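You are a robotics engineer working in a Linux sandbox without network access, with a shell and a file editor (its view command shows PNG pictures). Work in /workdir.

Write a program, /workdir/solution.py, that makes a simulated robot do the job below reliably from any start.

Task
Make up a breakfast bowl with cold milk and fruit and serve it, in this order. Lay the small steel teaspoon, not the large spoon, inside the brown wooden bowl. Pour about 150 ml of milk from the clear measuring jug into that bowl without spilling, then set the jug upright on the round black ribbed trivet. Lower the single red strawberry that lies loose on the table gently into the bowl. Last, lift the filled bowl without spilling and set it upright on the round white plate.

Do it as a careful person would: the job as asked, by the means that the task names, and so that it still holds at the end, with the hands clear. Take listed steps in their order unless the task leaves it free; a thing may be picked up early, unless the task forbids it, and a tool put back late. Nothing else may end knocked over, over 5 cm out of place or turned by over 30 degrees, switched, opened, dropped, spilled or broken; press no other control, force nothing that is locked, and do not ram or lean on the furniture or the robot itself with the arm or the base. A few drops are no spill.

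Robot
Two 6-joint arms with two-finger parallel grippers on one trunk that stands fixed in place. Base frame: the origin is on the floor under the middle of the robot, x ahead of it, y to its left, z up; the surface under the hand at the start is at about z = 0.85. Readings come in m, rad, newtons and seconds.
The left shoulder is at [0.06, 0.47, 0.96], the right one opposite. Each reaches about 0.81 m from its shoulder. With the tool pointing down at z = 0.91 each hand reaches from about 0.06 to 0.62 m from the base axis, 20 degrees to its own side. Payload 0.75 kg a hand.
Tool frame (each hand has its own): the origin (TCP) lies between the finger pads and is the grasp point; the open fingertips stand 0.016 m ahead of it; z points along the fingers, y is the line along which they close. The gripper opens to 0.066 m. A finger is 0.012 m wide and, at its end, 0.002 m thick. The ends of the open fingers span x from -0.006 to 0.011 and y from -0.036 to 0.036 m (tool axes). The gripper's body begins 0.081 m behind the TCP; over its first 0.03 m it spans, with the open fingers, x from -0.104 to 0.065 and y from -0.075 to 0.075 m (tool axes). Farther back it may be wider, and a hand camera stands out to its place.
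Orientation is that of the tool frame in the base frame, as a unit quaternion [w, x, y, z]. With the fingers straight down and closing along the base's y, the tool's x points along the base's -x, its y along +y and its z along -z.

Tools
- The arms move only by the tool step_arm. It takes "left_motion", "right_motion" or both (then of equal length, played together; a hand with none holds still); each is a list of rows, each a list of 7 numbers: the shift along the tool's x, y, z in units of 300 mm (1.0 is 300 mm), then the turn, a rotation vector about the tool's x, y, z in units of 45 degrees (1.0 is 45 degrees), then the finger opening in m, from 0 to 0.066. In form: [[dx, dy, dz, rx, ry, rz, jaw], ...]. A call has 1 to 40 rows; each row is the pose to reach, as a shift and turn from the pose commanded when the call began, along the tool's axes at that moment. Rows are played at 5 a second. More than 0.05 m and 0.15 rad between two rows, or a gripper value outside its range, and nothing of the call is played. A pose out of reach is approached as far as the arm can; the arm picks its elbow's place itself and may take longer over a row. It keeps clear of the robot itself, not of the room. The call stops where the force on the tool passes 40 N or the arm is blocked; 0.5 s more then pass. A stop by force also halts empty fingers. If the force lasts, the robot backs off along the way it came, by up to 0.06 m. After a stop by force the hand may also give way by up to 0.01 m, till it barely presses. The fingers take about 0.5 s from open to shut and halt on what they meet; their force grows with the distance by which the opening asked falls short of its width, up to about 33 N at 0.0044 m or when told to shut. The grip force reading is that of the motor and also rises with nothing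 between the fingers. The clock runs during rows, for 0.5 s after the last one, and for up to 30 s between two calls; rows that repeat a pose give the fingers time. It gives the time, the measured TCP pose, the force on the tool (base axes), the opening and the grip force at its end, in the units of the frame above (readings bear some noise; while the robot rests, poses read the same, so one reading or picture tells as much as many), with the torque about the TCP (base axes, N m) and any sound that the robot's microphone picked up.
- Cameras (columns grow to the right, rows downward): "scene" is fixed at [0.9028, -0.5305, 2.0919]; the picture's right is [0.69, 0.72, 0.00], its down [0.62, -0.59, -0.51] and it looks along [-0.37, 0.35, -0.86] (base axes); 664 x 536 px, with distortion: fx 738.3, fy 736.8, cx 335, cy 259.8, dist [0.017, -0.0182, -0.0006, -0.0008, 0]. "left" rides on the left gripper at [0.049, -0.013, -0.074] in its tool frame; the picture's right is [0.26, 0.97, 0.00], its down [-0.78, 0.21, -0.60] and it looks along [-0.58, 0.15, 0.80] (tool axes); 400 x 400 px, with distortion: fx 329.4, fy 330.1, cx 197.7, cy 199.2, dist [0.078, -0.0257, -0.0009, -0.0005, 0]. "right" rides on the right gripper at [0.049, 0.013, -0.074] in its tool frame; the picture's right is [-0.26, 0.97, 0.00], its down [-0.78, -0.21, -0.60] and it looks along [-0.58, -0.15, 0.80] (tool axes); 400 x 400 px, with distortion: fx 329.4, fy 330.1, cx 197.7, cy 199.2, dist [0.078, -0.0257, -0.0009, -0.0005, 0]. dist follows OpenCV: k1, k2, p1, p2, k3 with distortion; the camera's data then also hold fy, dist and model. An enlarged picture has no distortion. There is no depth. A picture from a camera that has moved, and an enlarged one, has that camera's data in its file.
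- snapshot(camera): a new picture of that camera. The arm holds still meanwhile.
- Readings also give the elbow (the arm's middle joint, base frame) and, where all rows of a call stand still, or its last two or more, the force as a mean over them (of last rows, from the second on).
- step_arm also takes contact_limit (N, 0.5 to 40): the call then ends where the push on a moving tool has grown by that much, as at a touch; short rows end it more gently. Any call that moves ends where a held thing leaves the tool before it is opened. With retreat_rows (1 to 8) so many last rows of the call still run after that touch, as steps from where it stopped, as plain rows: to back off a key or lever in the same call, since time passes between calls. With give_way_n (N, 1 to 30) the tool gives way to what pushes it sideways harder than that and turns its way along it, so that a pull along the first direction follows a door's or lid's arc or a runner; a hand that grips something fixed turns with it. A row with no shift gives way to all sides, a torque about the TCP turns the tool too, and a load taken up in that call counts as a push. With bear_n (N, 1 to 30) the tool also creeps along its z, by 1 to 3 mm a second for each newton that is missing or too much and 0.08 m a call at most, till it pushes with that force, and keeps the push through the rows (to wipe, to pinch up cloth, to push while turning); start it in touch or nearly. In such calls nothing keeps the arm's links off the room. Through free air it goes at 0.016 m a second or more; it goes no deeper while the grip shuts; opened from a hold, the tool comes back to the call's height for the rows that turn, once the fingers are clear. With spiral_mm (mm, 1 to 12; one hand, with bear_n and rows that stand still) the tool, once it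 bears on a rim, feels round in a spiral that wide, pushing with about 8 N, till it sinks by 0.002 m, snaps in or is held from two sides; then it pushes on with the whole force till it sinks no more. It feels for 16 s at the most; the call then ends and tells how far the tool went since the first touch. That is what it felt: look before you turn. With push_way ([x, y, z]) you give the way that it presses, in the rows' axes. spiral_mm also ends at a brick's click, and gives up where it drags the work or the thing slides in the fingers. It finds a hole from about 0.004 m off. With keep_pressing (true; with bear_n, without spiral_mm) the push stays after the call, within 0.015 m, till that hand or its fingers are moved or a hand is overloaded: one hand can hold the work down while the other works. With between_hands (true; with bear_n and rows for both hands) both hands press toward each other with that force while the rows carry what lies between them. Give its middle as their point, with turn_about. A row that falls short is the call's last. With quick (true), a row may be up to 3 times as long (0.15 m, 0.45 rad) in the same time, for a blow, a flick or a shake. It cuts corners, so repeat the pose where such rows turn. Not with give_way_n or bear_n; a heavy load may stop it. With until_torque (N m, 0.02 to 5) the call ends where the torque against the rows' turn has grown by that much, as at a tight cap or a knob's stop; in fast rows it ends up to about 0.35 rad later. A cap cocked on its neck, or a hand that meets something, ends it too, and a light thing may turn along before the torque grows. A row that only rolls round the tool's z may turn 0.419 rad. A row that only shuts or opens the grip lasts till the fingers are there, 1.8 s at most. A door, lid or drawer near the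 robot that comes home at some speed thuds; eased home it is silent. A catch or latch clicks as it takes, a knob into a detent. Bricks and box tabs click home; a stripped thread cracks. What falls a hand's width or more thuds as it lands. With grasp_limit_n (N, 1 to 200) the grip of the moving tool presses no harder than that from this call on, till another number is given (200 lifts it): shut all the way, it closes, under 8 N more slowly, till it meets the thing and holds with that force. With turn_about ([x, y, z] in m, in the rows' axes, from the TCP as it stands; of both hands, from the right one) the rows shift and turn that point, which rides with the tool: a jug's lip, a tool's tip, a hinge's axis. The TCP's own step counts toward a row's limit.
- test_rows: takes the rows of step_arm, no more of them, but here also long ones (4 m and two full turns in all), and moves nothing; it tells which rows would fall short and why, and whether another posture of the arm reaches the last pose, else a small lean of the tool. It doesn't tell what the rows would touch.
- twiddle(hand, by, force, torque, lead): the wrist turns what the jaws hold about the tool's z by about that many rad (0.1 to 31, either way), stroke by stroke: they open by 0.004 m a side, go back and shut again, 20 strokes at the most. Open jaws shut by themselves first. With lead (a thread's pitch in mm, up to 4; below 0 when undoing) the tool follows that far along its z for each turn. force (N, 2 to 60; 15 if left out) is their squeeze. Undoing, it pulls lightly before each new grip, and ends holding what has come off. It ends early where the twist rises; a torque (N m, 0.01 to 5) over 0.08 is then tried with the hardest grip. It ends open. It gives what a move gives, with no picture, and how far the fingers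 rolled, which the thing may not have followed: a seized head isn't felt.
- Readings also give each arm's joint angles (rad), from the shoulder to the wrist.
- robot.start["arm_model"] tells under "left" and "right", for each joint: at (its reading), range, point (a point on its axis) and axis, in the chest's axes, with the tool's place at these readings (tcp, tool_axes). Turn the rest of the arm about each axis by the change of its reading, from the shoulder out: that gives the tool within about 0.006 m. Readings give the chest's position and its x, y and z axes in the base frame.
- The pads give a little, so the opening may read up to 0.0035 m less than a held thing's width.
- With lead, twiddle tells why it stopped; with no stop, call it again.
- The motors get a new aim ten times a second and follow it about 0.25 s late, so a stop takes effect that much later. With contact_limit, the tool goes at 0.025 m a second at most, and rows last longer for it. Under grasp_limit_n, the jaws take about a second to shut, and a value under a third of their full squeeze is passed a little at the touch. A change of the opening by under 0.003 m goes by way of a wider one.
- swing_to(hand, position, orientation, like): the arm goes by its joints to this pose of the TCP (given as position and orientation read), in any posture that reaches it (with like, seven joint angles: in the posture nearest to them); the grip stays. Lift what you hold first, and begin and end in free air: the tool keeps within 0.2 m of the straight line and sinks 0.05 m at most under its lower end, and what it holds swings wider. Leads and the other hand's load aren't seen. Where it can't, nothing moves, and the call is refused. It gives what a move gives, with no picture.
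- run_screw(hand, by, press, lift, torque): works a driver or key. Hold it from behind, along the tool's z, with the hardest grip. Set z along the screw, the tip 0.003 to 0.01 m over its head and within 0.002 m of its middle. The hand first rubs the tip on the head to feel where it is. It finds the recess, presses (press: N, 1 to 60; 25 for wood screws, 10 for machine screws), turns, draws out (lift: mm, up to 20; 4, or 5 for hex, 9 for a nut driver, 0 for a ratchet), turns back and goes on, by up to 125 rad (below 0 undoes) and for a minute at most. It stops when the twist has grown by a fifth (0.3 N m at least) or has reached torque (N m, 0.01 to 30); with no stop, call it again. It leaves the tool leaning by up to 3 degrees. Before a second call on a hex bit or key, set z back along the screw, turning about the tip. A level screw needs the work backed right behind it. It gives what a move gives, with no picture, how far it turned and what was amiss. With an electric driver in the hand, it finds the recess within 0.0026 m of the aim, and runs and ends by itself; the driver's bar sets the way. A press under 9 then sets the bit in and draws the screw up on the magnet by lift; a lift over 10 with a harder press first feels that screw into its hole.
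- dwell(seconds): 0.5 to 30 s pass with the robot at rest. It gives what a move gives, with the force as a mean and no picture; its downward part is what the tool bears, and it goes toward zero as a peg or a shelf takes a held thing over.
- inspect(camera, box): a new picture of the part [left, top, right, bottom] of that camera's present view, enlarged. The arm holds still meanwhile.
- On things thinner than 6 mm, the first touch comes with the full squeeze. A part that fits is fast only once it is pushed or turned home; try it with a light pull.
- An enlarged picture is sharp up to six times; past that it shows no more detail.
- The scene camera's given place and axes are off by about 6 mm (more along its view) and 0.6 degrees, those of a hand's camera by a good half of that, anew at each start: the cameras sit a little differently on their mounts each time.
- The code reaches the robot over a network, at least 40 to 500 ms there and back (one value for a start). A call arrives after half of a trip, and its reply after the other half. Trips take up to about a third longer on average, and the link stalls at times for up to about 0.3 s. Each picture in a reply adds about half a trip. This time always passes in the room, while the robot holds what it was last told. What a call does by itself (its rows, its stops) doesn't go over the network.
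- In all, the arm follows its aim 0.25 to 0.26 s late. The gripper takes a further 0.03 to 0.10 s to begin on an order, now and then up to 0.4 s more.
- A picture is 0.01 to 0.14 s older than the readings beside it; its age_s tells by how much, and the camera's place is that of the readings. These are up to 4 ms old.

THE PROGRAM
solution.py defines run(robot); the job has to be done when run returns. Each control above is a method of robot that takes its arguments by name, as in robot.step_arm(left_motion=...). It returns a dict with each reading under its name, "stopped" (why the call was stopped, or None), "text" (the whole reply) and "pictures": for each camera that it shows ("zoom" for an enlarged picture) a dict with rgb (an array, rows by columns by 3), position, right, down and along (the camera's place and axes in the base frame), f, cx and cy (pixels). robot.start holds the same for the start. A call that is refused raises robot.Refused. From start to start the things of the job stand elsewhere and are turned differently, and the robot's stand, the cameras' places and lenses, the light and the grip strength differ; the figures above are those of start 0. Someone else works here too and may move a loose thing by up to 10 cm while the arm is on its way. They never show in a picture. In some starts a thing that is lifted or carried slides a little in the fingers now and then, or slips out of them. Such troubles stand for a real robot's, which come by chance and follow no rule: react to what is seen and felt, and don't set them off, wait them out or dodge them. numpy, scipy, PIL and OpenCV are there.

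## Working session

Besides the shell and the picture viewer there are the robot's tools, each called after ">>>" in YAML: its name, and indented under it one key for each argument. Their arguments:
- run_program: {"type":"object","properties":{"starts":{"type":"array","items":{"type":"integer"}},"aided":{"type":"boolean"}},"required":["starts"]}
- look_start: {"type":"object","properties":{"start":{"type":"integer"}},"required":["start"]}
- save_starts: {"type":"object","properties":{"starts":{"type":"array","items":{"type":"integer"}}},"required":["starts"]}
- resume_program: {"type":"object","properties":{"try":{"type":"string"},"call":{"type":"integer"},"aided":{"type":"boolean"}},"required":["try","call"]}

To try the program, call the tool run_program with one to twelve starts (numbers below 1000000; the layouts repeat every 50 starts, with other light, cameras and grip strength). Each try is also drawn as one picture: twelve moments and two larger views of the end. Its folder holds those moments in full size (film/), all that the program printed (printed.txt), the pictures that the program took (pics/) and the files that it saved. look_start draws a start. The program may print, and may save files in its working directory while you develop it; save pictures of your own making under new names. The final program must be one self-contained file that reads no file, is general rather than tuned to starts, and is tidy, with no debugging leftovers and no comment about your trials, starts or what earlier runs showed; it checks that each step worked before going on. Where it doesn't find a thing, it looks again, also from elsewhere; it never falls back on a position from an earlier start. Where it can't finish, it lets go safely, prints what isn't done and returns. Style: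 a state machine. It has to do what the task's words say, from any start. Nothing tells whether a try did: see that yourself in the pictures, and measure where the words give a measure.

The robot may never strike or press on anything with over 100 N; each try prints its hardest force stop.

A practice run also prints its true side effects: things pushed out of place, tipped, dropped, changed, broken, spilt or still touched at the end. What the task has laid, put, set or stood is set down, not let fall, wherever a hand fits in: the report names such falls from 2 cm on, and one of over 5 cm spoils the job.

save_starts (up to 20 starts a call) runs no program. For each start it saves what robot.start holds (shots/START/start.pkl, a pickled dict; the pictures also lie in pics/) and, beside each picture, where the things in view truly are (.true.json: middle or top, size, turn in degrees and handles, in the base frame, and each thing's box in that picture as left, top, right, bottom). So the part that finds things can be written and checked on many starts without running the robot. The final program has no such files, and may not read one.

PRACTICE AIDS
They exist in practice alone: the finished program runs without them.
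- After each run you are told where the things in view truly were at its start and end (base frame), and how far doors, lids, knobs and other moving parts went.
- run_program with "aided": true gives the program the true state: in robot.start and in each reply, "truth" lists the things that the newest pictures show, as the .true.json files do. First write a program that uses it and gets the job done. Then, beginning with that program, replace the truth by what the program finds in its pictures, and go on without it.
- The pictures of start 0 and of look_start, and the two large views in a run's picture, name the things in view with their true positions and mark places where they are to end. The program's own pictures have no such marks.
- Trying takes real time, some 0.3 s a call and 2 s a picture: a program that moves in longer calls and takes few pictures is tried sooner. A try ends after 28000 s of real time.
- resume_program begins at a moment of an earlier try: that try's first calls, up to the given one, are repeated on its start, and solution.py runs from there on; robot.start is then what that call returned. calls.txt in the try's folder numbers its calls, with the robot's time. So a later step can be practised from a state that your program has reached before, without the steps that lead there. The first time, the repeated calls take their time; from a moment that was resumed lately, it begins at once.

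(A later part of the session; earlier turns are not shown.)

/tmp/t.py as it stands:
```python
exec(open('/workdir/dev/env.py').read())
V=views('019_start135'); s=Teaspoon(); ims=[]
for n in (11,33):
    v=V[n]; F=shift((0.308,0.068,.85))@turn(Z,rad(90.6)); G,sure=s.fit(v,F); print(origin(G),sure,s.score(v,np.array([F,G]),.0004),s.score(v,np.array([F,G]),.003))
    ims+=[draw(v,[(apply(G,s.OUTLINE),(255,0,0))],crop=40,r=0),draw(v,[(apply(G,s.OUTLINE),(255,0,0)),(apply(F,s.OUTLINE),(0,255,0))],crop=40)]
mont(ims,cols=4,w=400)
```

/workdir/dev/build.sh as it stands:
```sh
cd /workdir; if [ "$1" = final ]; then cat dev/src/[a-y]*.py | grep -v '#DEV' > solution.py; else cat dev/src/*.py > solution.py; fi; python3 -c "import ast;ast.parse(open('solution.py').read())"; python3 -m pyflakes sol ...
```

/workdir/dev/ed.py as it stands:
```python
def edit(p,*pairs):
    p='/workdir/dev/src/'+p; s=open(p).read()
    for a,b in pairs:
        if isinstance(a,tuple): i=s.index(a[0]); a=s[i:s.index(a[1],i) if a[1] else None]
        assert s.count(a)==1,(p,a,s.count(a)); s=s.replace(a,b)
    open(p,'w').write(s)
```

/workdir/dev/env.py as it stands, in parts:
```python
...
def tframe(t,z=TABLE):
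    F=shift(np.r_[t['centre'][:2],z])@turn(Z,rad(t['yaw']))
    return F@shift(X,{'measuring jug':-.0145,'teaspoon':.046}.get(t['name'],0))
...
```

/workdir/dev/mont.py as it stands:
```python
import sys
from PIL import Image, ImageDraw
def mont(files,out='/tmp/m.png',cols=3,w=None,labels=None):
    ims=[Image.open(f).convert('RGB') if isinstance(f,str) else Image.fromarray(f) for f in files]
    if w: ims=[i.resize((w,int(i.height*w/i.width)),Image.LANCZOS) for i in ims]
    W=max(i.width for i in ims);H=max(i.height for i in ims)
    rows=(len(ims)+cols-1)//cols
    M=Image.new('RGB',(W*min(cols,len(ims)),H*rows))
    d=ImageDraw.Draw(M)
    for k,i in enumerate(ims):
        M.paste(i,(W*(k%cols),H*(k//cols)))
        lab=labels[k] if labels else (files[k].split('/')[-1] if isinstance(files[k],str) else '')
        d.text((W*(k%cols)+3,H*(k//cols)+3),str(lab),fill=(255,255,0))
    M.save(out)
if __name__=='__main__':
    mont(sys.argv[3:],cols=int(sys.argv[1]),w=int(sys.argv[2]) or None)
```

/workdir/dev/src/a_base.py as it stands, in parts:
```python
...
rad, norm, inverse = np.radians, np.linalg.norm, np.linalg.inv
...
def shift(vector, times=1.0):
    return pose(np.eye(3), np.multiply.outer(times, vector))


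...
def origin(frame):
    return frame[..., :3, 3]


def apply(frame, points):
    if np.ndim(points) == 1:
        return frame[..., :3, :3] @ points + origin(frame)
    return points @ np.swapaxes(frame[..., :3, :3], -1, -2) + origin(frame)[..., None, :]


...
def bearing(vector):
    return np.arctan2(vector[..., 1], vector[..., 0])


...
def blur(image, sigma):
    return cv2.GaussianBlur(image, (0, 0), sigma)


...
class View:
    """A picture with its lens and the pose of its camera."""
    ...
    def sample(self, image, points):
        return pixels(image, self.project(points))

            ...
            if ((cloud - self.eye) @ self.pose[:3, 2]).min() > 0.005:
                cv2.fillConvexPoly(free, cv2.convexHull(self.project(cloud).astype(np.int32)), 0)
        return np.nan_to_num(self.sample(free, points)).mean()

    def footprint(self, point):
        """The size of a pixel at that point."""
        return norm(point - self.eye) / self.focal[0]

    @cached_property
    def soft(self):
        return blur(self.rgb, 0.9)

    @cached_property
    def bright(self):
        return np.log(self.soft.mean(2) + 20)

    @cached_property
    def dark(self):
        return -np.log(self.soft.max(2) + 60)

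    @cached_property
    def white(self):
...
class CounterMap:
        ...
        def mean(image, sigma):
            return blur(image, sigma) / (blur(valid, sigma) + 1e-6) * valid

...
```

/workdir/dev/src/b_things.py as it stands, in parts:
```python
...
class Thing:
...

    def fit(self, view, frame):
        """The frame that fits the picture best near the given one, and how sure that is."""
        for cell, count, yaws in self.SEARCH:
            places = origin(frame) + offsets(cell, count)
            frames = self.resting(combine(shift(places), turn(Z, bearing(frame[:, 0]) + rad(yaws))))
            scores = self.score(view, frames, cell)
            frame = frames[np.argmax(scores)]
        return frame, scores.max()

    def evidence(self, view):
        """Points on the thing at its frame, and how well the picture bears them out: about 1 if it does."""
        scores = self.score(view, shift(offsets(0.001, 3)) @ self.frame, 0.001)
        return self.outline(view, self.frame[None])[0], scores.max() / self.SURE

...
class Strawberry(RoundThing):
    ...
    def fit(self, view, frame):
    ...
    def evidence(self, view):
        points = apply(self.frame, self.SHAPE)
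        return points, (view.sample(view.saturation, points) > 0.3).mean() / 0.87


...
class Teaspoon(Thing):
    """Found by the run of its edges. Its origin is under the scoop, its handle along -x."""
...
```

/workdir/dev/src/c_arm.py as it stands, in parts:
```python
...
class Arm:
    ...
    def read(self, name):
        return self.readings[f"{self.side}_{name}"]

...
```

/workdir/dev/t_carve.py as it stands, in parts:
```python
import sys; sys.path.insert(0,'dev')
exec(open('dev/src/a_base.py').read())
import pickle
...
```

View /tmp/m.png

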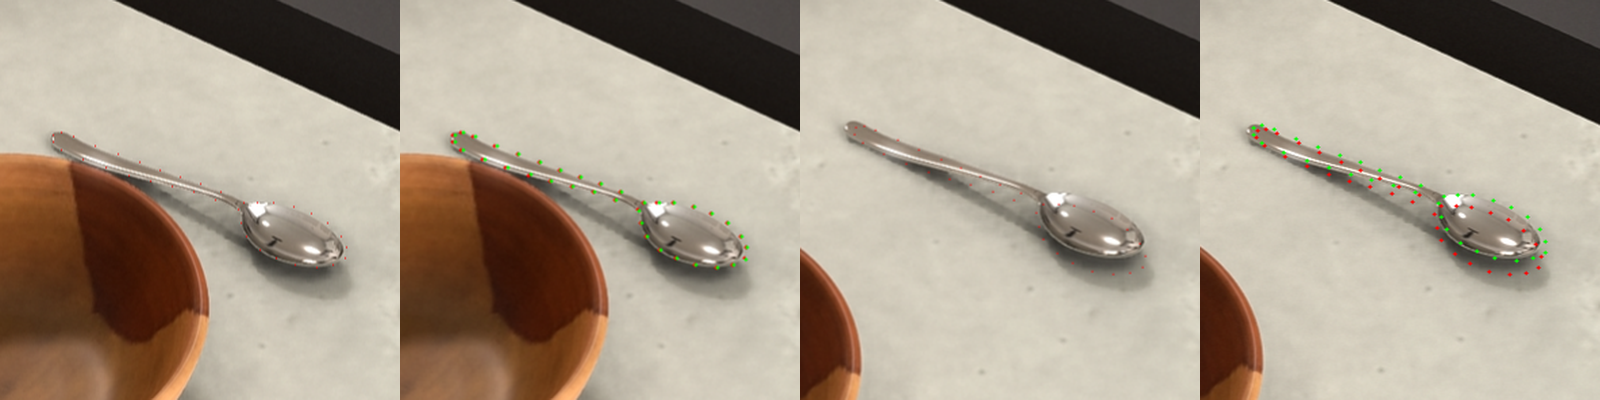

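```bash
cd /workdir; cat > dev/t_sp_collect.py <<'EOF'
exec(open('/workdir/dev/env.py').read())
import re
out=[]
for run in sorted(glob.glob('/workdir/runs/01[0-9]_*/log.txt')):
    L=open(run).read(); f=lambda n:[(float(m[0]),np.array(m[1].split(),float),int(m[2]),np.array(m[3].split(),float),float(m[4]),float(m[5])) for m in re.findall(r'fit '+n+r' scene ([\d.]+) \[([^\]]*)\] \[[^\]]*\] #(\d+) true-est \[([^\]]*)\] yaw (\S+) tilt (\d+)',L)]
    ref=[[x for x in f(n) if x[0]>t and norm(x[3])<45][:1] for n,t in (('plate',.4),('trivet',.4),('wooden bowl',.4),('strawberry',.25))]; ref=sum(ref,[])
    if len(ref)<3: continue
    zc=np.array([r[1][0]+1j*r[1][1] for r in ref]); e=np.array([r[3][0]+1j*r[3][1] for r in ref])/1000; co=np.linalg.lstsq(np.c_[zc,np.ones(len(zc))],e,rcond=None)[0]
    try: D=pickle.load(open(run[:-7]+'views.pkl','rb'))
    except Exception: continue
    seen=[]
    for x in f('teaspoon'):
        if norm(x[3])<45 and abs(x[4])<15 and x[5]<3:
            d=D[x[2]]; F=tframe(d['truth']['teaspoon']); o=co[0]*(F[0,3]+1j*F[1,3])+co[1]; F=shift((-o.real,-o.imag,0))@F
            if any(norm(F-G)<.002 for G in seen): continue
            seen.append(F); out.append((run[14:-8],x[2],F,{k:v for k,v in d.items() if k!='truth'}))
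pickle.dump(out,open('/tmp/spoons.pkl','wb')); print(len(out))
EOF
python3 dev/t_sp_collect.py; cat > dev/t_sp_eval.py <<'EOF'
exec(open('/workdir/dev/env.py').read())
class New(Teaspoon):
    W=1
    def score(self,view,frames,cell):
        if not hasattr(view,'sharp'): view.sharp=np.minimum(blur(np.abs(view.bright-blur(view.bright,.002/view.footprint(origin(frames[0])))),2),.06)/.06
        return super().score(view,frames,cell)+self.W*(np.nan_to_num(view.sample(view.sharp,apply(frames,self.OUTLINE*(1,.6,1)))).mean(1)-.6)
E=[]
for run,n,F,d in pickle.load(open('/tmp/spoons.pkl','rb')):
    v=View.__new__(View); d=dict(d); v.rgb=cv2.imdecode(d.pop('jpg'),1).astype(np.float32); v.__dict__.update(d); row=[]
    for W in (0,.3,.6):
        s=New(); s.W=W; s.SEARCH=[(0.003,6,np.arange(-20,21,2.5))]+s.SEARCH[1:]; G,sure=s.fit(v,shift((.004,-.005,0))@F); e=inverse(F)@G; p=apply(e,np.array([-.054,0,0]))+.054*X
        row.append((p[0]*1000,p[1]*1000,np.degrees(bearing(e[:,0])),sure))
    E.append(row); row=np.array(row)
    if np.abs(row[:,:2]).max()>4.5 or np.abs(row[:,2]).max()>2: print(run,n,row.round(2).tolist(),flush=True)
E=np.array(E); print(np.sqrt((E[...,:3]**2).mean(0)),E[...,3].mean(0),E[...,3].min(0))
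EOF
python3 dev/t_sp_eval.py
```

```text
83
011_start5 11 [[-5.36, 0.49, -0.0, 0.46], [-4.83, 0.66, -0.0, 0.47], [1.27, 1.32, 0.3, 0.54]]
012_start101 11 [[4.57, -0.8, 2.8, 0.48], [4.57, -0.64, 3.05, 0.5], [2.52, 0.84, 0.95, 0.6]]
012_start111 13 [[13.53, -2.18, 0.8, 0.51], [14.62, -2.24, 0.55, 0.53], [14.62, -2.24, 0.55, 0.55]]
012_start115 13 [[5.34, 4.42, 2.05, 0.48], [2.78, 5.06, 0.75, 0.48], [-0.76, -0.06, 0.75, 0.52]]
012_start117 13 [[12.46, 2.93, 2.75, 0.47], [-1.6, -0.75, -1.95, 0.57], [-1.6, -0.75, -1.95, 0.59]]
012_start138 11 [[4.4, 5.24, -0.25, 0.52], [4.4, 5.24, -0.25, 0.55], [4.4, 5.24, -0.25, 0.58]]
012_start141 11 [[5.88, -0.52, 0.25, 0.56], [5.48, -0.57, 0.25, 0.6], [5.48, -0.57, 0.25, 0.62]]
012_start144 11 [[-1.4, -5.12, -2.5, 0.48], [1.7, -1.88, 0.45, 0.52], [1.7, -1.74, 0.3, 0.54]]
013_start108 19 [[4.06, -5.73, -1.2, 0.5], [4.06, -5.73, -1.2, 0.53], [-0.1, -4.99, -1.7, 0.5]]
013_start109 12 [[-3.84, -1.2, -2.25, 0.47], [2.12, -1.89, 0.25, 0.5], [2.05, -1.73, 0.5, 0.52]]
013_start119 11 [[-1.73, 1.51, 2.75, 0.55], [1.56, 2.07, 0.9, 0.56], [-2.21, -2.89, -1.7, 0.58]]
013_start138 11 [[5.0, 5.24, -0.25, 0.51], [5.0, 5.24, -0.25, 0.54], [5.0, 5.24, -0.25, 0.57]]
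013_start144 11 [[-2.03, -4.34, -2.5, 0.49], [1.26, -1.1, 0.4, 0.52], [1.26, -1.01, 0.3, 0.54]]
014_start119 11 [[-1.73, 1.51, 2.75, 0.55], [-0.04, 1.05, 1.65, 0.56], [-2.21, -2.89, -1.7, 0.58]]
014_start120 11 [[-0.8, 1.82, 4.5, 0.52], [-1.17, -2.02, -1.3, 0.54], [-1.1, -1.86, -1.05, 0.55]]
014_start134 11 [[1.23, 1.63, 3.9, 0.46], [1.16, -1.08, -0.75, 0.48], [1.16, -1.08, -0.75, 0.51]]
015_start119 11 [[-1.73, 1.51, 2.75, 0.55], [-0.04, 1.05, 1.65, 0.56], [-2.21, -2.89, -1.7, 0.57]]
015_start142 11 [[-4.47, -3.38, -0.4, 0.52], [-0.12, -2.98, -3.0, 0.53], [3.37, 0.35, 0.6, 0.56]]
015_start146 22 [[-0.35, -2.98, -5.55, 0.42], [-0.37, -3.21, -5.3, 0.44], [0.6, -1.29, -0.75, 0.48]]
015_start149 11 [[4.0, -5.48, -0.55, 0.49], [4.0, -5.48, -0.55, 0.51], [4.0, -5.48, -0.55, 0.54]]
017_start124 11 [[5.87, -0.79, -3.85, 0.44], [0.79, 3.88, 0.65, 0.53], [0.79, 3.88, 0.65, 0.56]]
017_start128 29 [[-1.72, -0.21, -2.2, 0.46], [1.89, -0.89, -0.9, 0.48], [1.89, -0.98, -0.8, 0.5]]
017_start144 11 [[-2.03, -4.34, -2.5, 0.49], [1.26, -1.1, 0.4, 0.52], [1.26, -1.01, 0.3, 0.54]]
017_start200 11 [[22.47, -1.75, -3.85, 0.24], [-2.53, 0.85, 1.2, 0.31], [-2.8, 0.99, 1.95, 0.33]]
018_start10 11 [[-3.49, 0.19, 0.9, 0.53], [6.88, 0.43, 0.0, 0.54], [6.88, 0.43, 0.0, 0.57]]
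018_start138 11 [[5.0, 5.24, -0.25, 0.51], [4.6, 5.24, -0.25, 0.54], [4.6, 5.24, -0.25, 0.57]]
019_start10 11 [[-3.66, -0.62, 0.9, 0.54], [7.25, -0.2, 0.0, 0.54], [7.25, -0.2, 0.0, 0.57]]
019_start101 11 [[4.57, -0.8, 2.8, 0.48], [4.57, -0.64, 3.05, 0.5], [2.52, 0.84, 0.95, 0.6]]
019_start109 12 [[-3.84, -1.2, -2.25, 0.47], [2.25, -1.7, 0.5, 0.49], [2.25, -1.7, 0.5, 0.52]]
019_start111 13 [[-8.85, 3.52, 0.65, 0.52], [-9.02, 3.42, 0.65, 0.53], [-8.47, 3.36, 0.55, 0.54]]
019_start124 11 [[5.87, -0.79, -3.85, 0.45], [0.96, 3.97, 0.65, 0.54], [0.79, 3.88, 0.65, 0.56]]
[[4.237 2.471 1.726]
 [3.082 2.398 1.221]
 [2.986 2.304 0.96 ]] [0.5   0.527 0.553] [0.237 0.311 0.33 ]
```

```bash
cd /workdir; cat > /tmp/e1.py <<'EOF'
exec(open('dev/ed.py').read())
edit('a_base.py',("""    @cached_property
    def slants(self):""","""    @cached_property
    def crisp(self):
        return np.minimum(blur(np.abs(self.bright - blur(self.bright, 4)), 2) / 0.06, 1)

    @cached_property
    def slants(self):"""))
edit('b_things.py',("""            frame = frames[np.argmax(scores)]
        return frame, scores.max()
""",'''            best = np.argmax(scores + self.preference(view, frames))
            frame = frames[best]
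        return frame, scores[best]

    def preference(self, view, frames):
        """What decides between frames of a like score."""
        return 0
'''),('''    def fit(self, view, frame):
        """Unlike ribs''','''    def preference(self, view, frames):
        """Steel shows crisp reflections; its shadow, of the same shape, does not."""
        return 0.6 * np.nan_to_num(view.sample(view.crisp, apply(frames, self.OUTLINE * (1, 0.6, 1)))).mean(1)

    def fit(self, view, frame):
        """Unlike ribs'''))
EOF
python3 /tmp/e1.py; cat > dev/t_sp_eval.py <<'EOF'
exec(open('/workdir/dev/env.py').read())
class Old(Teaspoon):
    def preference(self,view,frames): return 0
E=[]
for run,n,F,d in pickle.load(open('/tmp/spoons.pkl','rb')):
    v=View.__new__(View); d=dict(d); v.rgb=cv2.imdecode(d.pop('jpg'),1).astype(np.float32); v.__dict__.update(d); row=[]
    for s in (Old(),Teaspoon()):
        G,sure=s.fit(v,shift((.004,-.005,0))@F); e=inverse(F)@G; p=apply(e,np.array([-.054,0,0]))+.054*X; s.frame=G
        row.append((p[0]*1000,p[1]*1000,np.degrees(bearing(e[:,0])),sure,s.evidence(v)[1]))
    E.append(row); row=np.array(row)
    if np.abs(row[1,:2]).max()>6 or np.abs(row[1,2]).max()>2 or row[1,3]<.45: print(run,n,row.round(2).tolist(),flush=True)
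E=np.array(E); print(np.sqrt((E[...,:3]**2).mean(0)),E[...,3:].mean(0),np.percentile(E[...,3:],[3,10],axis=0))
EOF
python3 dev/t_sp_eval.py; python3 /tmp/t.py
```

```text
011_start2 12 [[-0.97, 3.61, 1.2, 0.44, 1.46], [-0.84, 3.75, 1.45, 0.44, 1.46]]
012_start111 13 [[13.53, -2.18, 0.8, 0.51, 1.64], [14.62, -2.24, 0.55, 0.51, 1.64]]
012_start125 12 [[-1.87, 0.08, 0.9, 0.44, 1.3], [-0.74, 0.21, 0.8, 0.43, 1.29]]
014_start122 11 [[-0.1, -2.47, 2.0, 0.45, 1.56], [-0.1, -2.42, 1.95, 0.45, 1.55]]
015_start142 11 [[-4.47, -3.38, -0.4, 0.52, 1.51], [-0.12, -2.98, -3.0, 0.51, 1.53]]
015_start146 22 [[-0.35, -2.98, -5.55, 0.42, 1.43], [0.6, -1.29, -0.75, 0.43, 1.34]]
017_start128 29 [[-1.72, -0.21, -2.2, 0.46, 1.51], [1.89, -0.98, -0.8, 0.44, 1.53]]
017_start128 52 [[-1.18, -1.32, -1.7, 0.45, 1.46], [1.27, -1.01, -1.15, 0.42, 1.44]]
017_start200 11 [[22.47, -1.75, -3.85, 0.24, 1.15], [-11.95, -2.64, 9.75, 0.44, 1.02]]
018_start10 11 [[-3.49, 0.19, 0.9, 0.53, 1.49], [6.88, 0.43, 0.0, 0.51, 1.63]]
019_start10 11 [[-3.66, -0.62, 0.9, 0.54, 1.49], [7.25, -0.2, 0.0, 0.52, 1.62]]
019_start111 13 [[-8.85, 3.52, 0.65, 0.52, 1.64], [-9.02, 3.51, 0.55, 0.51, 1.63]]
019_start125 12 [[-1.57, -0.24, 0.65, 0.43, 1.3], [-0.45, 0.13, 0.9, 0.44, 1.3]]
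[[4.237 2.471 1.726]
 [3.261 2.328 1.448]] [[0.5   1.572]
 [0.506 1.573]] [[[0.432 1.323]
  [0.433 1.318]]

 [[0.449 1.433]
  [0.45  1.405]]]
[0.308 0.067 0.85 ] 0.49424441005267905 [0.639 0.696] [0.584 0.605]
[0.308 0.066 0.85 ] 0.5009365792166365 [0.576 0.694] [0.559 0.596]
```

```bash
cd /workdir; sh dev/build.sh final; awk 'length>120' solution.py; grep -n -i -E "LOG\(|KEEP\(|TRUE\(|debug|truth|open\(|pickle|start [0-9]|trial" solution.py; python3 -m pycodestyle --max-line-length=120 solution.py 2>&1 | head; cp -r dev/src dev/old/v20; md5sum solution.py
```

```text
1702 solution.py
188:        return np.log(self.soft.mean(2) + 20)
192:        return -np.log(self.soft.max(2) + 60)
196:        return np.log(self.soft.min(2) + 60)
717:        glints = np.sqrt(np.abs(cv2.cornerMinEigenVal(np.log(grey + 60), 5))) * ~other
849:    trials = np.mgrid[-12:13:1.5, -12:13:1.5, -18:19:3].reshape(3, -1).T / 1000 @ view.pose[:3, :3].T
850:    uv = view.project(points - trials[:, None])
852:    offset = trials[np.argmax(np.clip(np.nan_to_num(contrast), -0.3, 0.3).mean(1))]
python3.13: No module named pycodestyle
621feb31a667d027f1ed72849e28e994  solution.py
```

>>> run_program:
  starts: [212,213,214,215,216,217,218,219,220,221,222,223]

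```text
start 212: the program ran to its end; ended at 435 s after 278 calls; force stops 0; side effects: none; picture: runs/020_start212/film.png
truly, at the start (base frame, m): teaspoon middle [0.316, 0.003, 0.857], turned 75.0 degrees; wooden bowl middle [0.45, -0.039, 0.882], turned -90.0 degrees; measuring jug middle [0.328, 0.171, 0.922], turned 167.0 degrees; trivet top [0.549, 0.301, 0.868], turned -103.0 degrees; strawberry middle [0.297, -0.201, 0.863], turned -152.0 degrees; side plate middle [0.43, -0.239, 0.86], turned -90.0 degrees; trivet middle [0.549, 0.301, 0.859], turned -103.0 degrees
truly, at the end (base frame, m): teaspoon middle [0.429, -0.221, 0.898], turned -74.0 degrees; wooden bowl middle [0.432, -0.238, 0.888], turned -110.0 degrees; measuring jug middle [0.539, 0.287, 0.94], turned -136.0 degrees; trivet top [0.549, 0.301, 0.868], turned -103.0 degrees; strawberry middle [0.435, -0.277, 0.882], turned -175.0 degrees; side plate middle [0.43, -0.239, 0.86], turned -90.0 degrees
truly, parts that move: kitchen scale tare button slides from 0 (shut) to 2 (open) mm: -0 at the start, -0 to -0 on the way, -0 at the end; left hot plate heat dial turns from 210 (shut) to 0 (open) degrees: 210 at the start, 210 to 210 on the way, 210 at the end
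While trying to set the bowl on the plate: the wooden bowl slid in the fingers.
Breakfast is served, with about 151 ml of milk.

start 213: the program ran to its end; ended at 741 s after 331 calls; force stops 0; side effects: measuring jug tipped; spilled 53 ml or g; measuring jug is still touched; something was spilt; picture: runs/020_start213/film.png
truly, at the start (base frame, m): teaspoon middle [0.278, -0.015, 0.857], turned 104.0 degrees; wooden bowl middle [0.445, -0.053, 0.882], turned 43.0 degrees; measuring jug middle [0.338, 0.181, 0.922], turned 48.0 degrees; trivet top [0.64, 0.19, 0.868], turned -86.0 degrees; strawberry middle [0.295, -0.258, 0.863], turned -117.0 degrees; side plate middle [0.482, -0.317, 0.86], turned -48.0 degrees
truly, at the end (base frame, m): teaspoon middle [0.476, 0.01, 0.892], turned -82.0 degrees; wooden bowl middle [0.466, -0.011, 0.882], turned 52.0 degrees; measuring jug middle [0.309, 0.02, 0.969], turned 98.0 degrees; trivet top [0.64, 0.19, 0.868], turned -86.0 degrees; strawberry middle [0.295, -0.258, 0.863], turned -117.0 degrees; side plate middle [0.482, -0.317, 0.86], turned -48.0 degrees; trivet middle [0.64, 0.19, 0.859], turned -86.0 degrees
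truly, parts that move: kitchen scale tare button slides from 0 (shut) to 2 (open) mm: -0 at the start, -0 to -0 on the way, -0 at the end; right hot plate heat dial turns from 210 (shut) to 0 (open) degrees: 210 at the start, 210 to 210 on the way, 210 at the end; left hot plate heat dial turns from 210 (shut) to 0 (open) degrees: 210 at the start, 210 to 210 on the way, 210 at the end
While trying to pick up the teaspoon: the teaspoon is no longer where it was.
While trying to pick up the teaspoon: the teaspoon is no longer where it was.
While trying to pour the milk: the jug slipped out of the fingers.
While trying to see where the jug is: it found no way there; nothing moved.
While trying to see where the jug is: it found no way there; nothing moved.
While trying to see where the jug is: it found no way there; nothing moved.
While trying to see where the jug is: it found no way there; nothing moved.
While trying to see where the jug is: it found no way there; nothing moved.
While trying to see where the jug is: it found no way there; nothing moved.
While trying to see where the jug is: it found no way there; nothing moved.
While trying to see where the jug is: it found no way there; nothing moved.
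While giving up: it found no way there; nothing moved.
Not done: pick up the jug; pour the milk; set the jug on the trivet; pick up the strawberry; lower the strawberry into the bowl; lift the bowl; set the bowl on the plate.

start 214: the program ran to its end; ended at 464 s after 299 calls; force stops 0; side effects: none; picture: runs/020_start214/film.png
truly, at the start (base frame, m): teaspoon middle [0.321, 0.01, 0.857], turned 134.0 degrees; wooden bowl middle [0.525, -0.014, 0.882], turned 87.0 degrees; measuring jug middle [0.406, 0.184, 0.922], turned -27.0 degrees; trivet top [0.678, 0.249, 0.868], turned 7.0 degrees; strawberry middle [0.342, -0.156, 0.863], turned -2.0 degrees; side plate middle [0.526, -0.332, 0.86], turned 18.0 degrees
truly, at the end (base frame, m): teaspoon middle [0.556, -0.35, 0.901], turned 130.0 degrees; wooden bowl middle [0.529, -0.333, 0.888], turned 57.0 degrees; measuring jug middle [0.683, 0.266, 0.94], turned 106.0 degrees; strawberry middle [0.494, -0.326, 0.875], turned 64.0 degrees; side plate middle [0.526, -0.332, 0.86], turned 18.0 degrees
truly, parts that move: kitchen scale tare button slides from 0 (shut) to 2 (open) mm: -0 at the start, -0 to -0 on the way, -0 at the end; left hot plate heat dial turns from 210 (shut) to 0 (open) degrees: 210 at the start, 210 to 210 on the way, 210 at the end; right hot plate heat dial turns from 210 (shut) to 0 (open) degrees: 210 at the start, 210 to 210 on the way, 210 at the end
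While trying to set the bowl on the plate: the wooden bowl slid in the fingers.
Breakfast is served, with about 149 ml of milk.

start 215: the program ran to its end; ended at 386 s after 275 calls; force stops 0; side effects: none; picture: runs/020_start215/film.png
truly, at the start (base frame, m): teaspoon middle [0.255, 0.006, 0.857], turned -103.0 degrees; wooden bowl middle [0.402, 0.018, 0.882], turned 1.0 degrees; measuring jug middle [0.386, 0.296, 0.922], turned -90.0 degrees; trivet top [0.597, 0.241, 0.868], turned -49.0 degrees; strawberry middle [0.254, -0.205, 0.863], turned -170.0 degrees; side plate middle [0.505, -0.288, 0.86], turned -83.0 degrees; trivet middle [0.597, 0.241, 0.859], turned -49.0 degrees
truly, at the end (base frame, m): teaspoon middle [0.519, -0.252, 0.901], turned -115.0 degrees; wooden bowl middle [0.509, -0.281, 0.888], turned -23.0 degrees; measuring jug middle [0.593, 0.228, 0.94], turned -126.0 degrees; trivet top [0.597, 0.241, 0.868], turned -49.0 degrees; strawberry middle [0.498, -0.309, 0.88], turned 73.0 degrees; side plate middle [0.505, -0.288, 0.86], turned -83.0 degrees
truly, parts that move: kitchen scale tare button slides from 0 (shut) to 2 (open) mm: -0 at the start, -0 to -0 on the way, -0 at the end
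While trying to set the jug on the trivet: the jug slid in the fingers.
Breakfast is served, with about 153 ml of milk.

start 216: the program ran to its end; ended at 374 s after 273 calls; force stops 0; side effects: none; picture: runs/020_start216/film.png
truly, at the start (base frame, m): teaspoon middle [0.27, -0.064, 0.857], turned 62.0 degrees; wooden bowl middle [0.472, -0.037, 0.882], turned 86.0 degrees; measuring jug middle [0.362, 0.252, 0.922], turned 26.0 degrees; trivet top [0.645, 0.19, 0.868], turned -121.0 degrees; strawberry middle [0.266, -0.219, 0.863], turned -32.0 degrees; side plate middle [0.43, -0.248, 0.86], turned -90.0 degrees
truly, at the end (base frame, m): teaspoon middle [0.459, -0.249, 0.901], turned 168.0 degrees; wooden bowl middle [0.43, -0.244, 0.888], turned 74.0 degrees; measuring jug middle [0.652, 0.216, 0.94], turned 108.0 degrees; strawberry middle [0.41, -0.26, 0.884], turned -118.0 degrees; side plate middle [0.43, -0.248, 0.86], turned -90.0 degrees
truly, parts that move: kitchen scale tare button slides from 0 (shut) to 2 (open) mm: -0 at the start, -0 to -0 on the way, -0 at the end; left hot plate heat dial turns from 210 (shut) to 0 (open) degrees: 210 at the start, 210 to 210 on the way, 210 at the end; right hot plate heat dial turns from 210 (shut) to 0 (open) degrees: 210 at the start, 210 to 210 on the way, 210 at the end
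Breakfast is served, with about 155 ml of milk.

start 217: the program ran to its end; ended at 396 s after 288 calls; force stops 0; side effects: none; picture: runs/020_start217/film.png
truly, at the start (base frame, m): teaspoon middle [0.319, -0.044, 0.857], turned 21.0 degrees; wooden bowl middle [0.488, 0.025, 0.882], turned -91.0 degrees; measuring jug middle [0.29, 0.163, 0.922], turned -87.0 degrees; trivet top [0.609, 0.279, 0.868], turned 3.0 degrees; strawberry middle [0.254, -0.227, 0.863], turned 141.0 degrees; side plate middle [0.477, -0.229, 0.86], turned 106.0 degrees
truly, at the end (base frame, m): teaspoon middle [0.502, -0.199, 0.901], turned -135.0 degrees; wooden bowl middle [0.479, -0.221, 0.888], turned -101.0 degrees; measuring jug middle [0.607, 0.257, 0.94], turned -104.0 degrees; strawberry middle [0.463, -0.244, 0.88], turned 49.0 degrees; side plate middle [0.477, -0.229, 0.86], turned 106.0 degrees
truly, parts that move: kitchen scale tare button slides from 0 (shut) to 2 (open) mm: -0 at the start, -0 to -0 on the way, -0 at the end; left hot plate heat dial turns from 210 (shut) to 0 (open) degrees: 210 at the start, 210 to 210 on the way, 210 at the end
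Breakfast is served, with about 155 ml of milk.

start 218: the program ran to its end; ended at 377 s after 280 calls; force stops 0; side effects: none; picture: runs/020_start218/film.png
truly, at the start (base frame, m): teaspoon middle [0.278, 0.025, 0.857], turned 44.0 degrees; wooden bowl middle [0.469, -0.029, 0.882], turned 92.0 degrees; measuring jug middle [0.305, 0.286, 0.922], turned -36.0 degrees; trivet top [0.538, 0.297, 0.868], turned 12.0 degrees; strawberry middle [0.254, -0.237, 0.863], turned -127.0 degrees; side plate middle [0.432, -0.257, 0.86], turned 27.0 degrees; trivet middle [0.538, 0.297, 0.859], turned 12.0 degrees
truly, at the end (base frame, m): teaspoon middle [0.426, -0.289, 0.9], turned 92.0 degrees; wooden bowl middle [0.43, -0.263, 0.888], turned 71.0 degrees; measuring jug middle [0.531, 0.281, 0.94], turned -104.0 degrees; trivet top [0.538, 0.297, 0.868], turned 12.0 degrees; strawberry middle [0.451, -0.234, 0.878], turned 153.0 degrees; side plate middle [0.432, -0.257, 0.86], turned 27.0 degrees
truly, parts that move: kitchen scale tare button slides from 0 (shut) to 2 (open) mm: -0 at the start, -0 to -0 on the way, -0 at the end; left hot plate heat dial turns from 210 (shut) to 0 (open) degrees: 210 at the start, 210 to 210 on the way, 210 at the end; right hot plate heat dial turns from 210 (shut) to 0 (open) degrees: 210 at the start, 210 to 210 on the way, 210 at the end
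Breakfast is served, with about 157 ml of milk.

start 219: the program ran to its end; ended at 416 s after 294 calls; force stops 0; side effects: none; picture: runs/020_start219/film.png
truly, at the start (base frame, m): teaspoon middle [0.377, -0.013, 0.857], turned -87.0 degrees; wooden bowl middle [0.51, -0.081, 0.882], turned 4.0 degrees; measuring jug middle [0.38, 0.277, 0.922], turned 31.0 degrees; trivet top [0.628, 0.196, 0.868], turned -42.0 degrees; strawberry middle [0.324, -0.287, 0.863], turned -1.0 degrees; side plate middle [0.507, -0.288, 0.86], turned 84.0 degrees
truly, at the end (base frame, m): teaspoon middle [0.535, -0.276, 0.901], turned -167.0 degrees; wooden bowl middle [0.506, -0.287, 0.888], turned -9.0 degrees; measuring jug middle [0.63, 0.213, 0.94], turned 107.0 degrees; trivet top [0.628, 0.196, 0.868], turned -42.0 degrees; strawberry middle [0.477, -0.295, 0.88], turned 21.0 degrees; side plate middle [0.507, -0.288, 0.86], turned 84.0 degrees
truly, parts that move: kitchen scale tare button slides from 0 (shut) to 2 (open) mm: -0 at the start, -0 to -0 on the way, -0 at the end; left hot plate heat dial turns from 210 (shut) to 0 (open) degrees: 210 at the start, 210 to 210 on the way, 210 at the end; right hot plate heat dial turns from 210 (shut) to 0 (open) degrees: 210 at the start, 210 to 210 on the way, 210 at the end
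Breakfast is served, with about 146 ml of milk.

start 220: the program ran to its end; ended at 621 s after 323 calls; force stops 0; side effects: none; picture: runs/020_start220/film.png
truly, at the start (base frame, m): teaspoon middle [0.292, -0.072, 0.857], turned -80.0 degrees; wooden bowl middle [0.434, -0.015, 0.882], turned 3.0 degrees; measuring jug middle [0.322, 0.29, 0.922], turned 173.0 degrees; trivet top [0.675, 0.2, 0.868], turned -110.0 degrees; strawberry middle [0.295, -0.295, 0.863], turned -127.0 degrees; side plate middle [0.48, -0.331, 0.86], turned 75.0 degrees; kitchen scale tare button middle [0.664, -0.305, 0.869], slid to -0.0 (shut 0.0, open 0.002)
truly, at the end (base frame, m): teaspoon middle [0.508, -0.306, 0.901], turned -127.0 degrees; wooden bowl middle [0.484, -0.324, 0.888], turned -21.0 degrees; measuring jug middle [0.663, 0.2, 0.94], turned -165.0 degrees; trivet top [0.675, 0.2, 0.868], turned -110.0 degrees; strawberry middle [0.479, -0.363, 0.886], turned 59.0 degrees; side plate middle [0.48, -0.331, 0.86], turned 75.0 degrees
truly, parts that move: kitchen scale tare button slides from 0 (shut) to 2 (open) mm: -0 at the start, -0 to -0 on the way, -0 at the end; left hot plate heat dial turns from 210 (shut) to 0 (open) degrees: 210 at the start, 210 to 210 on the way, 210 at the end
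While trying to pick up the teaspoon: the teaspoon slipped out of the fingers.
Breakfast is served, with about 157 ml of milk.

start 221: the program ran to its end; ended at 411 s after 275 calls; force stops 0; side effects: none; picture: runs/020_start221/film.png
truly, at the start (base frame, m): teaspoon middle [0.316, -0.036, 0.857], turned 118.0 degrees; wooden bowl middle [0.529, -0.016, 0.882], turned -83.0 degrees; measuring jug middle [0.427, 0.306, 0.922], turned 132.0 degrees; trivet top [0.69, 0.309, 0.868], turned 33.0 degrees; strawberry middle [0.336, -0.247, 0.863], turned -50.0 degrees; side plate middle [0.545, -0.248, 0.86], turned 167.0 degrees
truly, at the end (base frame, m): teaspoon middle [0.578, -0.247, 0.9], turned -174.0 degrees; wooden bowl middle [0.553, -0.251, 0.888], turned -105.0 degrees; measuring jug middle [0.696, 0.325, 0.94], turned 79.0 degrees; strawberry middle [0.522, -0.254, 0.881], turned 7.0 degrees; side plate middle [0.545, -0.248, 0.86], turned 167.0 degrees
truly, parts that move: kitchen scale tare button slides from 0 (shut) to 2 (open) mm: -0 at the start, -0 to -0 on the way, -0 at the end; left hot plate heat dial turns from 210 (shut) to 0 (open) degrees: 210 at the start, 210 to 210 on the way, 210 at the end; dial turns from 0 (shut) to 355 (open) degrees: 0 at the start, 0 to 0 on the way, 0 at the end; right hot plate heat dial turns from 210 (shut) to 0 (open) degrees: 210 at the start, 210 to 210 on the way, 210 at the end
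Breakfast is served, with about 157 ml of milk.

start 222: the program ran to its end; ended at 401 s after 266 calls; force stops 0; side effects: none; picture: runs/020_start222/film.png
truly, at the start (base frame, m): teaspoon middle [0.252, -0.11, 0.857], turned 103.0 degrees; wooden bowl middle [0.423, -0.046, 0.882], turned 2.0 degrees; measuring jug middle [0.317, 0.227, 0.922], turned 121.0 degrees; trivet top [0.641, 0.178, 0.868], turned 145.0 degrees; strawberry middle [0.256, -0.319, 0.863], turned 143.0 degrees; side plate middle [0.424, -0.276, 0.86], turned -92.0 degrees
truly, at the end (base frame, m): teaspoon middle [0.448, -0.264, 0.902], turned -165.0 degrees; wooden bowl middle [0.415, -0.268, 0.888], turned -16.0 degrees; measuring jug middle [0.648, 0.193, 0.94], turned 90.0 degrees; strawberry middle [0.383, -0.249, 0.876], turned -101.0 degrees; side plate middle [0.424, -0.276, 0.86], turned -92.0 degrees
truly, parts that move: left hot plate heat dial turns from 210 (shut) to 0 (open) degrees: 210 at the start, 210 to 210 on the way, 210 at the end; dial turns from 0 (shut) to 355 (open) degrees: 0 at the start, 0 to 0 on the way, 0 at the end
Breakfast is served, with about 155 ml of milk.

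start 223: the program ran to its end; ended at 396 s after 294 calls; force stops 0; side effects: none; picture: runs/020_start223/film.png
truly, at the start (base frame, m): teaspoon middle [0.29, -0.122, 0.857], turned -90.0 degrees; wooden bowl middle [0.412, -0.102, 0.882], turned 168.0 degrees; measuring jug middle [0.309, 0.211, 0.922], turned -67.0 degrees; trivet top [0.686, 0.145, 0.868], turned 145.0 degrees; strawberry middle [0.298, -0.281, 0.863], turned -126.0 degrees; side plate middle [0.472, -0.333, 0.86], turned -178.0 degrees
truly, at the end (base frame, m): teaspoon middle [0.499, -0.309, 0.901], turned -131.0 degrees; wooden bowl middle [0.476, -0.33, 0.888], turned 140.0 degrees; measuring jug middle [0.704, 0.156, 0.94], turned 88.0 degrees; trivet top [0.686, 0.145, 0.868], turned 145.0 degrees; strawberry middle [0.448, -0.36, 0.883], turned 40.0 degrees; side plate middle [0.472, -0.333, 0.86], turned -178.0 degrees
truly, parts that move: kitchen scale tare button slides from 0 (shut) to 2 (open) mm: -0 at the start, -0 to -0 on the way, -0 at the end; left hot plate heat dial turns from 210 (shut) to 0 (open) degrees: 210 at the start, 210 to 210 on the way, 210 at the end; dial turns from 0 (shut) to 355 (open) degrees: 0 at the start, 0 to 0 on the way, 0 at the end
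While trying to set the jug on the trivet: the jug slid in the fingers.
While trying to set the jug on the trivet: the jug slid in the fingers.
Breakfast is served, with about 153 ml of milk.
```

View /workdir/runs/020_start213/film.png

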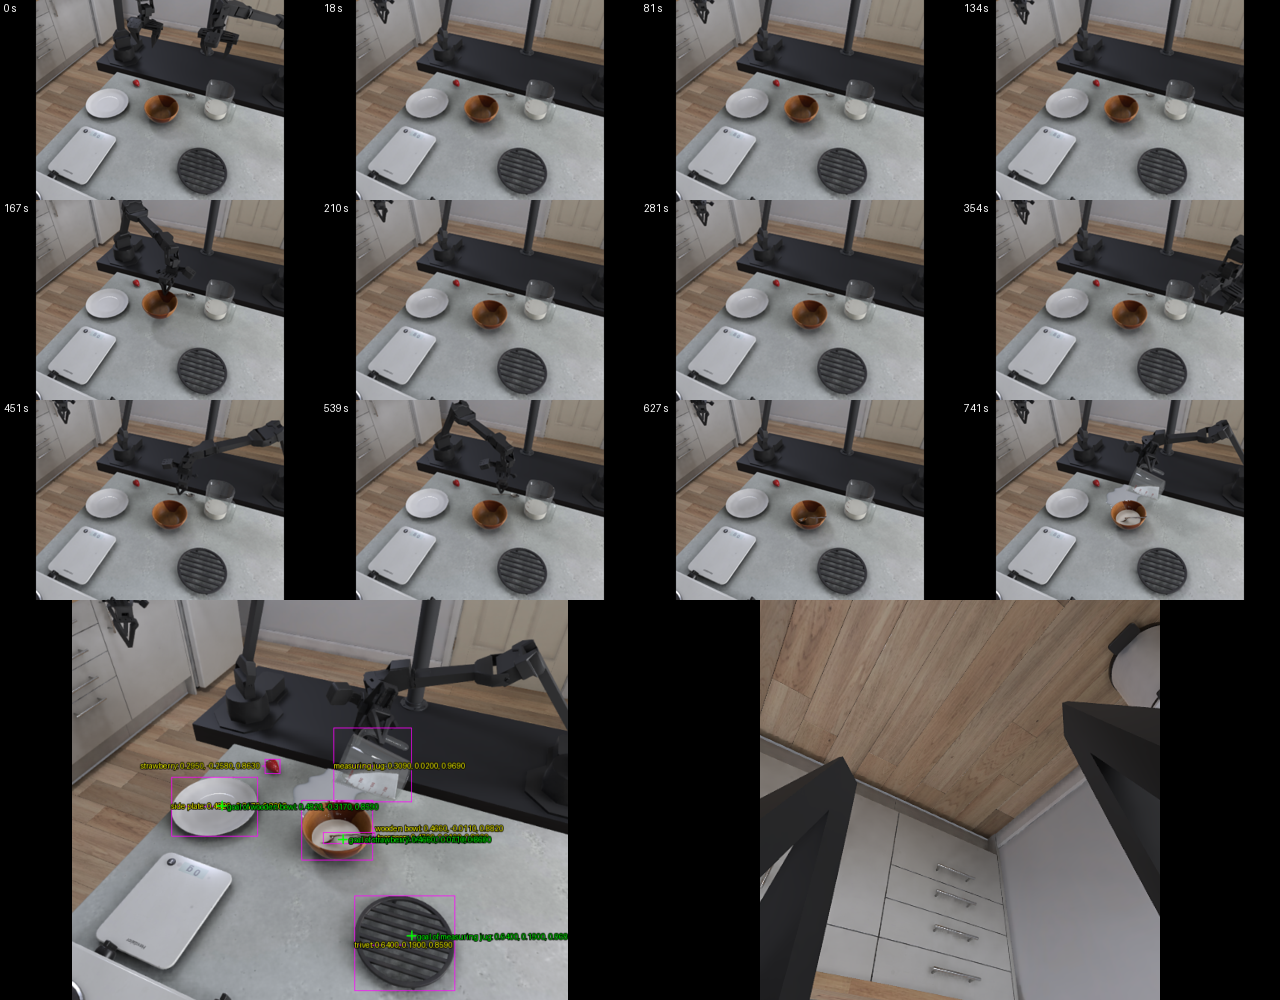

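```bash
cd /workdir; sed -n '130,260p' runs/020_start213/calls.txt | cut -c1-110 | grep -n -v -E "inspect|snapshot" | head -70; ls runs/020_start213/pics | grep png | tail -70 | tr '\n' ' '
```

```text
1:130 366.6 s step_arm
2:131 375.0 s step_arm
4:133 377.3 s step_arm
5:134 378.5 s step_arm
6:135 379.8 s step_arm
7:136 381.1 s step_arm
10:139 383.9 s step_arm
11:140 391.0 s step_arm
12:141 393.0 s step_arm
24:153 410.8 s step_arm
26:155 426.9 s step_arm
27:156 434.1 s step_arm
29:158 441.8 s step_arm
30:159 450.6 s step_arm
32:161 452.8 s step_arm
33:162 454.2 s step_arm
34:163 455.5 s step_arm
35:164 456.8 s step_arm
38:167 459.2 s step_arm
39:168 460.4 s step_arm
42:171 462.9 s step_arm
43:172 464.3 s step_arm
44:173 465.8 s step_arm
45:174 467.0 s step_arm
46:175 468.5 s step_arm
49:178 471.3 s step_arm
50:179 479.2 s step_arm
51:180 481.0 s step_arm
63:192 497.2 s step_arm
65:194 512.3 s step_arm
66:195 517.9 s step_arm
68:197 532.4 s step_arm
69:198 539.2 s step_arm
71:200 541.4 s step_arm
72:201 542.6 s step_arm
73:202 544.1 s step_arm
74:203 545.4 s step_arm
77:206 547.6 s step_arm
78:207 549.0 s step_arm
81:210 551.4 s step_arm
84:213 555.1 s step_arm
85:214 557.2 s step_arm
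86:215 558.6 s step_arm
88:217 562.9 s step_arm
89:218 567.6 s step_arm
90:219 571.5 s step_arm
91:220 572.8 s step_arm
94:223 575.8 s step_arm
95:224 577.1 s step_arm
96:225 578.4 s step_arm
97:226 579.6 s step_arm
98:227 580.9 s step_arm
99:228 582.1 s step_arm
100:229 583.4 s step_arm
101:230 584.7 s step_arm
102:231 586.8 s step_arm
103:232 589.0 s step_arm
104:233 591.3 s step_arm
105:234 597.8 s step_arm
106:235 600.7 s step_arm
118:247 617.9 s step_arm
120:249 625.7 s step_arm
126:255 643.1 s step_arm
127:256 647.5 s swing_to
128:257 648.8 s step_arm
130:259 657.2 s step_arm
199_left.png 200_zoom.png 206_left.png 207_zoom.png 212_scene.png 213_zoom.png 214_zoom.png 215_zoom.png 216_zoom.png 217_zoom.png 218_zoom.png 219_zoom.png 220_zoom.png 221_zoom.png 222_zoom.png 224_left.png 228_left.png 231_right.png 237_right.png 238_zoom.png 241_right.png 242_zoom.png 244_right.png 245_zoom.png 249_scene.png 254_right.png 255_zoom.png 270_scene.png 271_zoom.png 272_zoom.png 273_zoom.png 274_zoom.png 275_zoom.png 276_zoom.png 277_zoom.png 278_zoom.png 279_zoom.png 280_zoom.png 282_right.png 284_scene.png 285_zoom.png 286_zoom.png 287_scene.png 288_zoom.png 292_left.png 294_left.png 299_left.png 300_zoom.png 302_left.png 303_zoom.png 305_left.png 306_zoom.png 310_scene.png 311_zoom.png 313_zoom.png 315_zoom.png 317_zoom.png 318_left.png 319_zoom.png 321_right.png 323_zoom.png 324_right.png 327_zoom.png 328_right.png 330_zoom.png 331_right.png 333_zoom.png 334_right.png 336_zoom.png 337_right.png 
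```

```bash
cd /workdir && md5sum solution.py && wc -l solution.py dev/src/* && ls runs | tail -30 && cat runs/020_start213/printed.txt && ls runs/020_start213 runs/020_start214
```

```text
621feb31a667d027f1ed72849e28e994  solution.py
  1702 solution.py
   331 dev/src/a_base.py
   391 dev/src/b_things.py
   349 dev/src/c_arm.py
   186 dev/src/d_plan.py
   477 dev/src/e_job.py
    22 dev/src/z_dev.py
  3458 total
018_start10
018_start128
018_start130
018_start138
018_start2
018_start5
019_start10
019_start101
019_start109
019_start111
019_start114
019_start124
019_start125
019_start128
019_start130
019_start135
019_start147
019_start36
020_start212
020_start213
020_start214
020_start215
020_start216
020_start217
020_start218
020_start219
020_start220
020_start221
020_start222
020_start223
While trying to pick up the teaspoon: the teaspoon is no longer where it was.
While trying to pick up the teaspoon: the teaspoon is no longer where it was.
While trying to pour the milk: the jug slipped out of the fingers.
While trying to see where the jug is: it found no way there; nothing moved.
While trying to see where the jug is: it found no way there; nothing moved.
While trying to see where the jug is: it found no way there; nothing moved.
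While trying to see where the jug is: it found no way there; nothing moved.
While trying to see where the jug is: it found no way there; nothing moved.
While trying to see where the jug is: it found no way there; nothing moved.
While trying to see where the jug is: it found no way there; nothing moved.
While trying to see where the jug is: it found no way there; nothing moved.
While giving up: it found no way there; nothing moved.
Not done: pick up the jug; pour the milk; set the jug on the trivet; pick up the strawberry; lower the strawberry into the bowl; lift the bowl; set the bowl on the plate.
runs/020_start213:
calls.txt
film
film.png
pics
printed.txt
solution.py

runs/020_start214:
calls.txt
film
film.png
pics
printed.txt
solution.py
```

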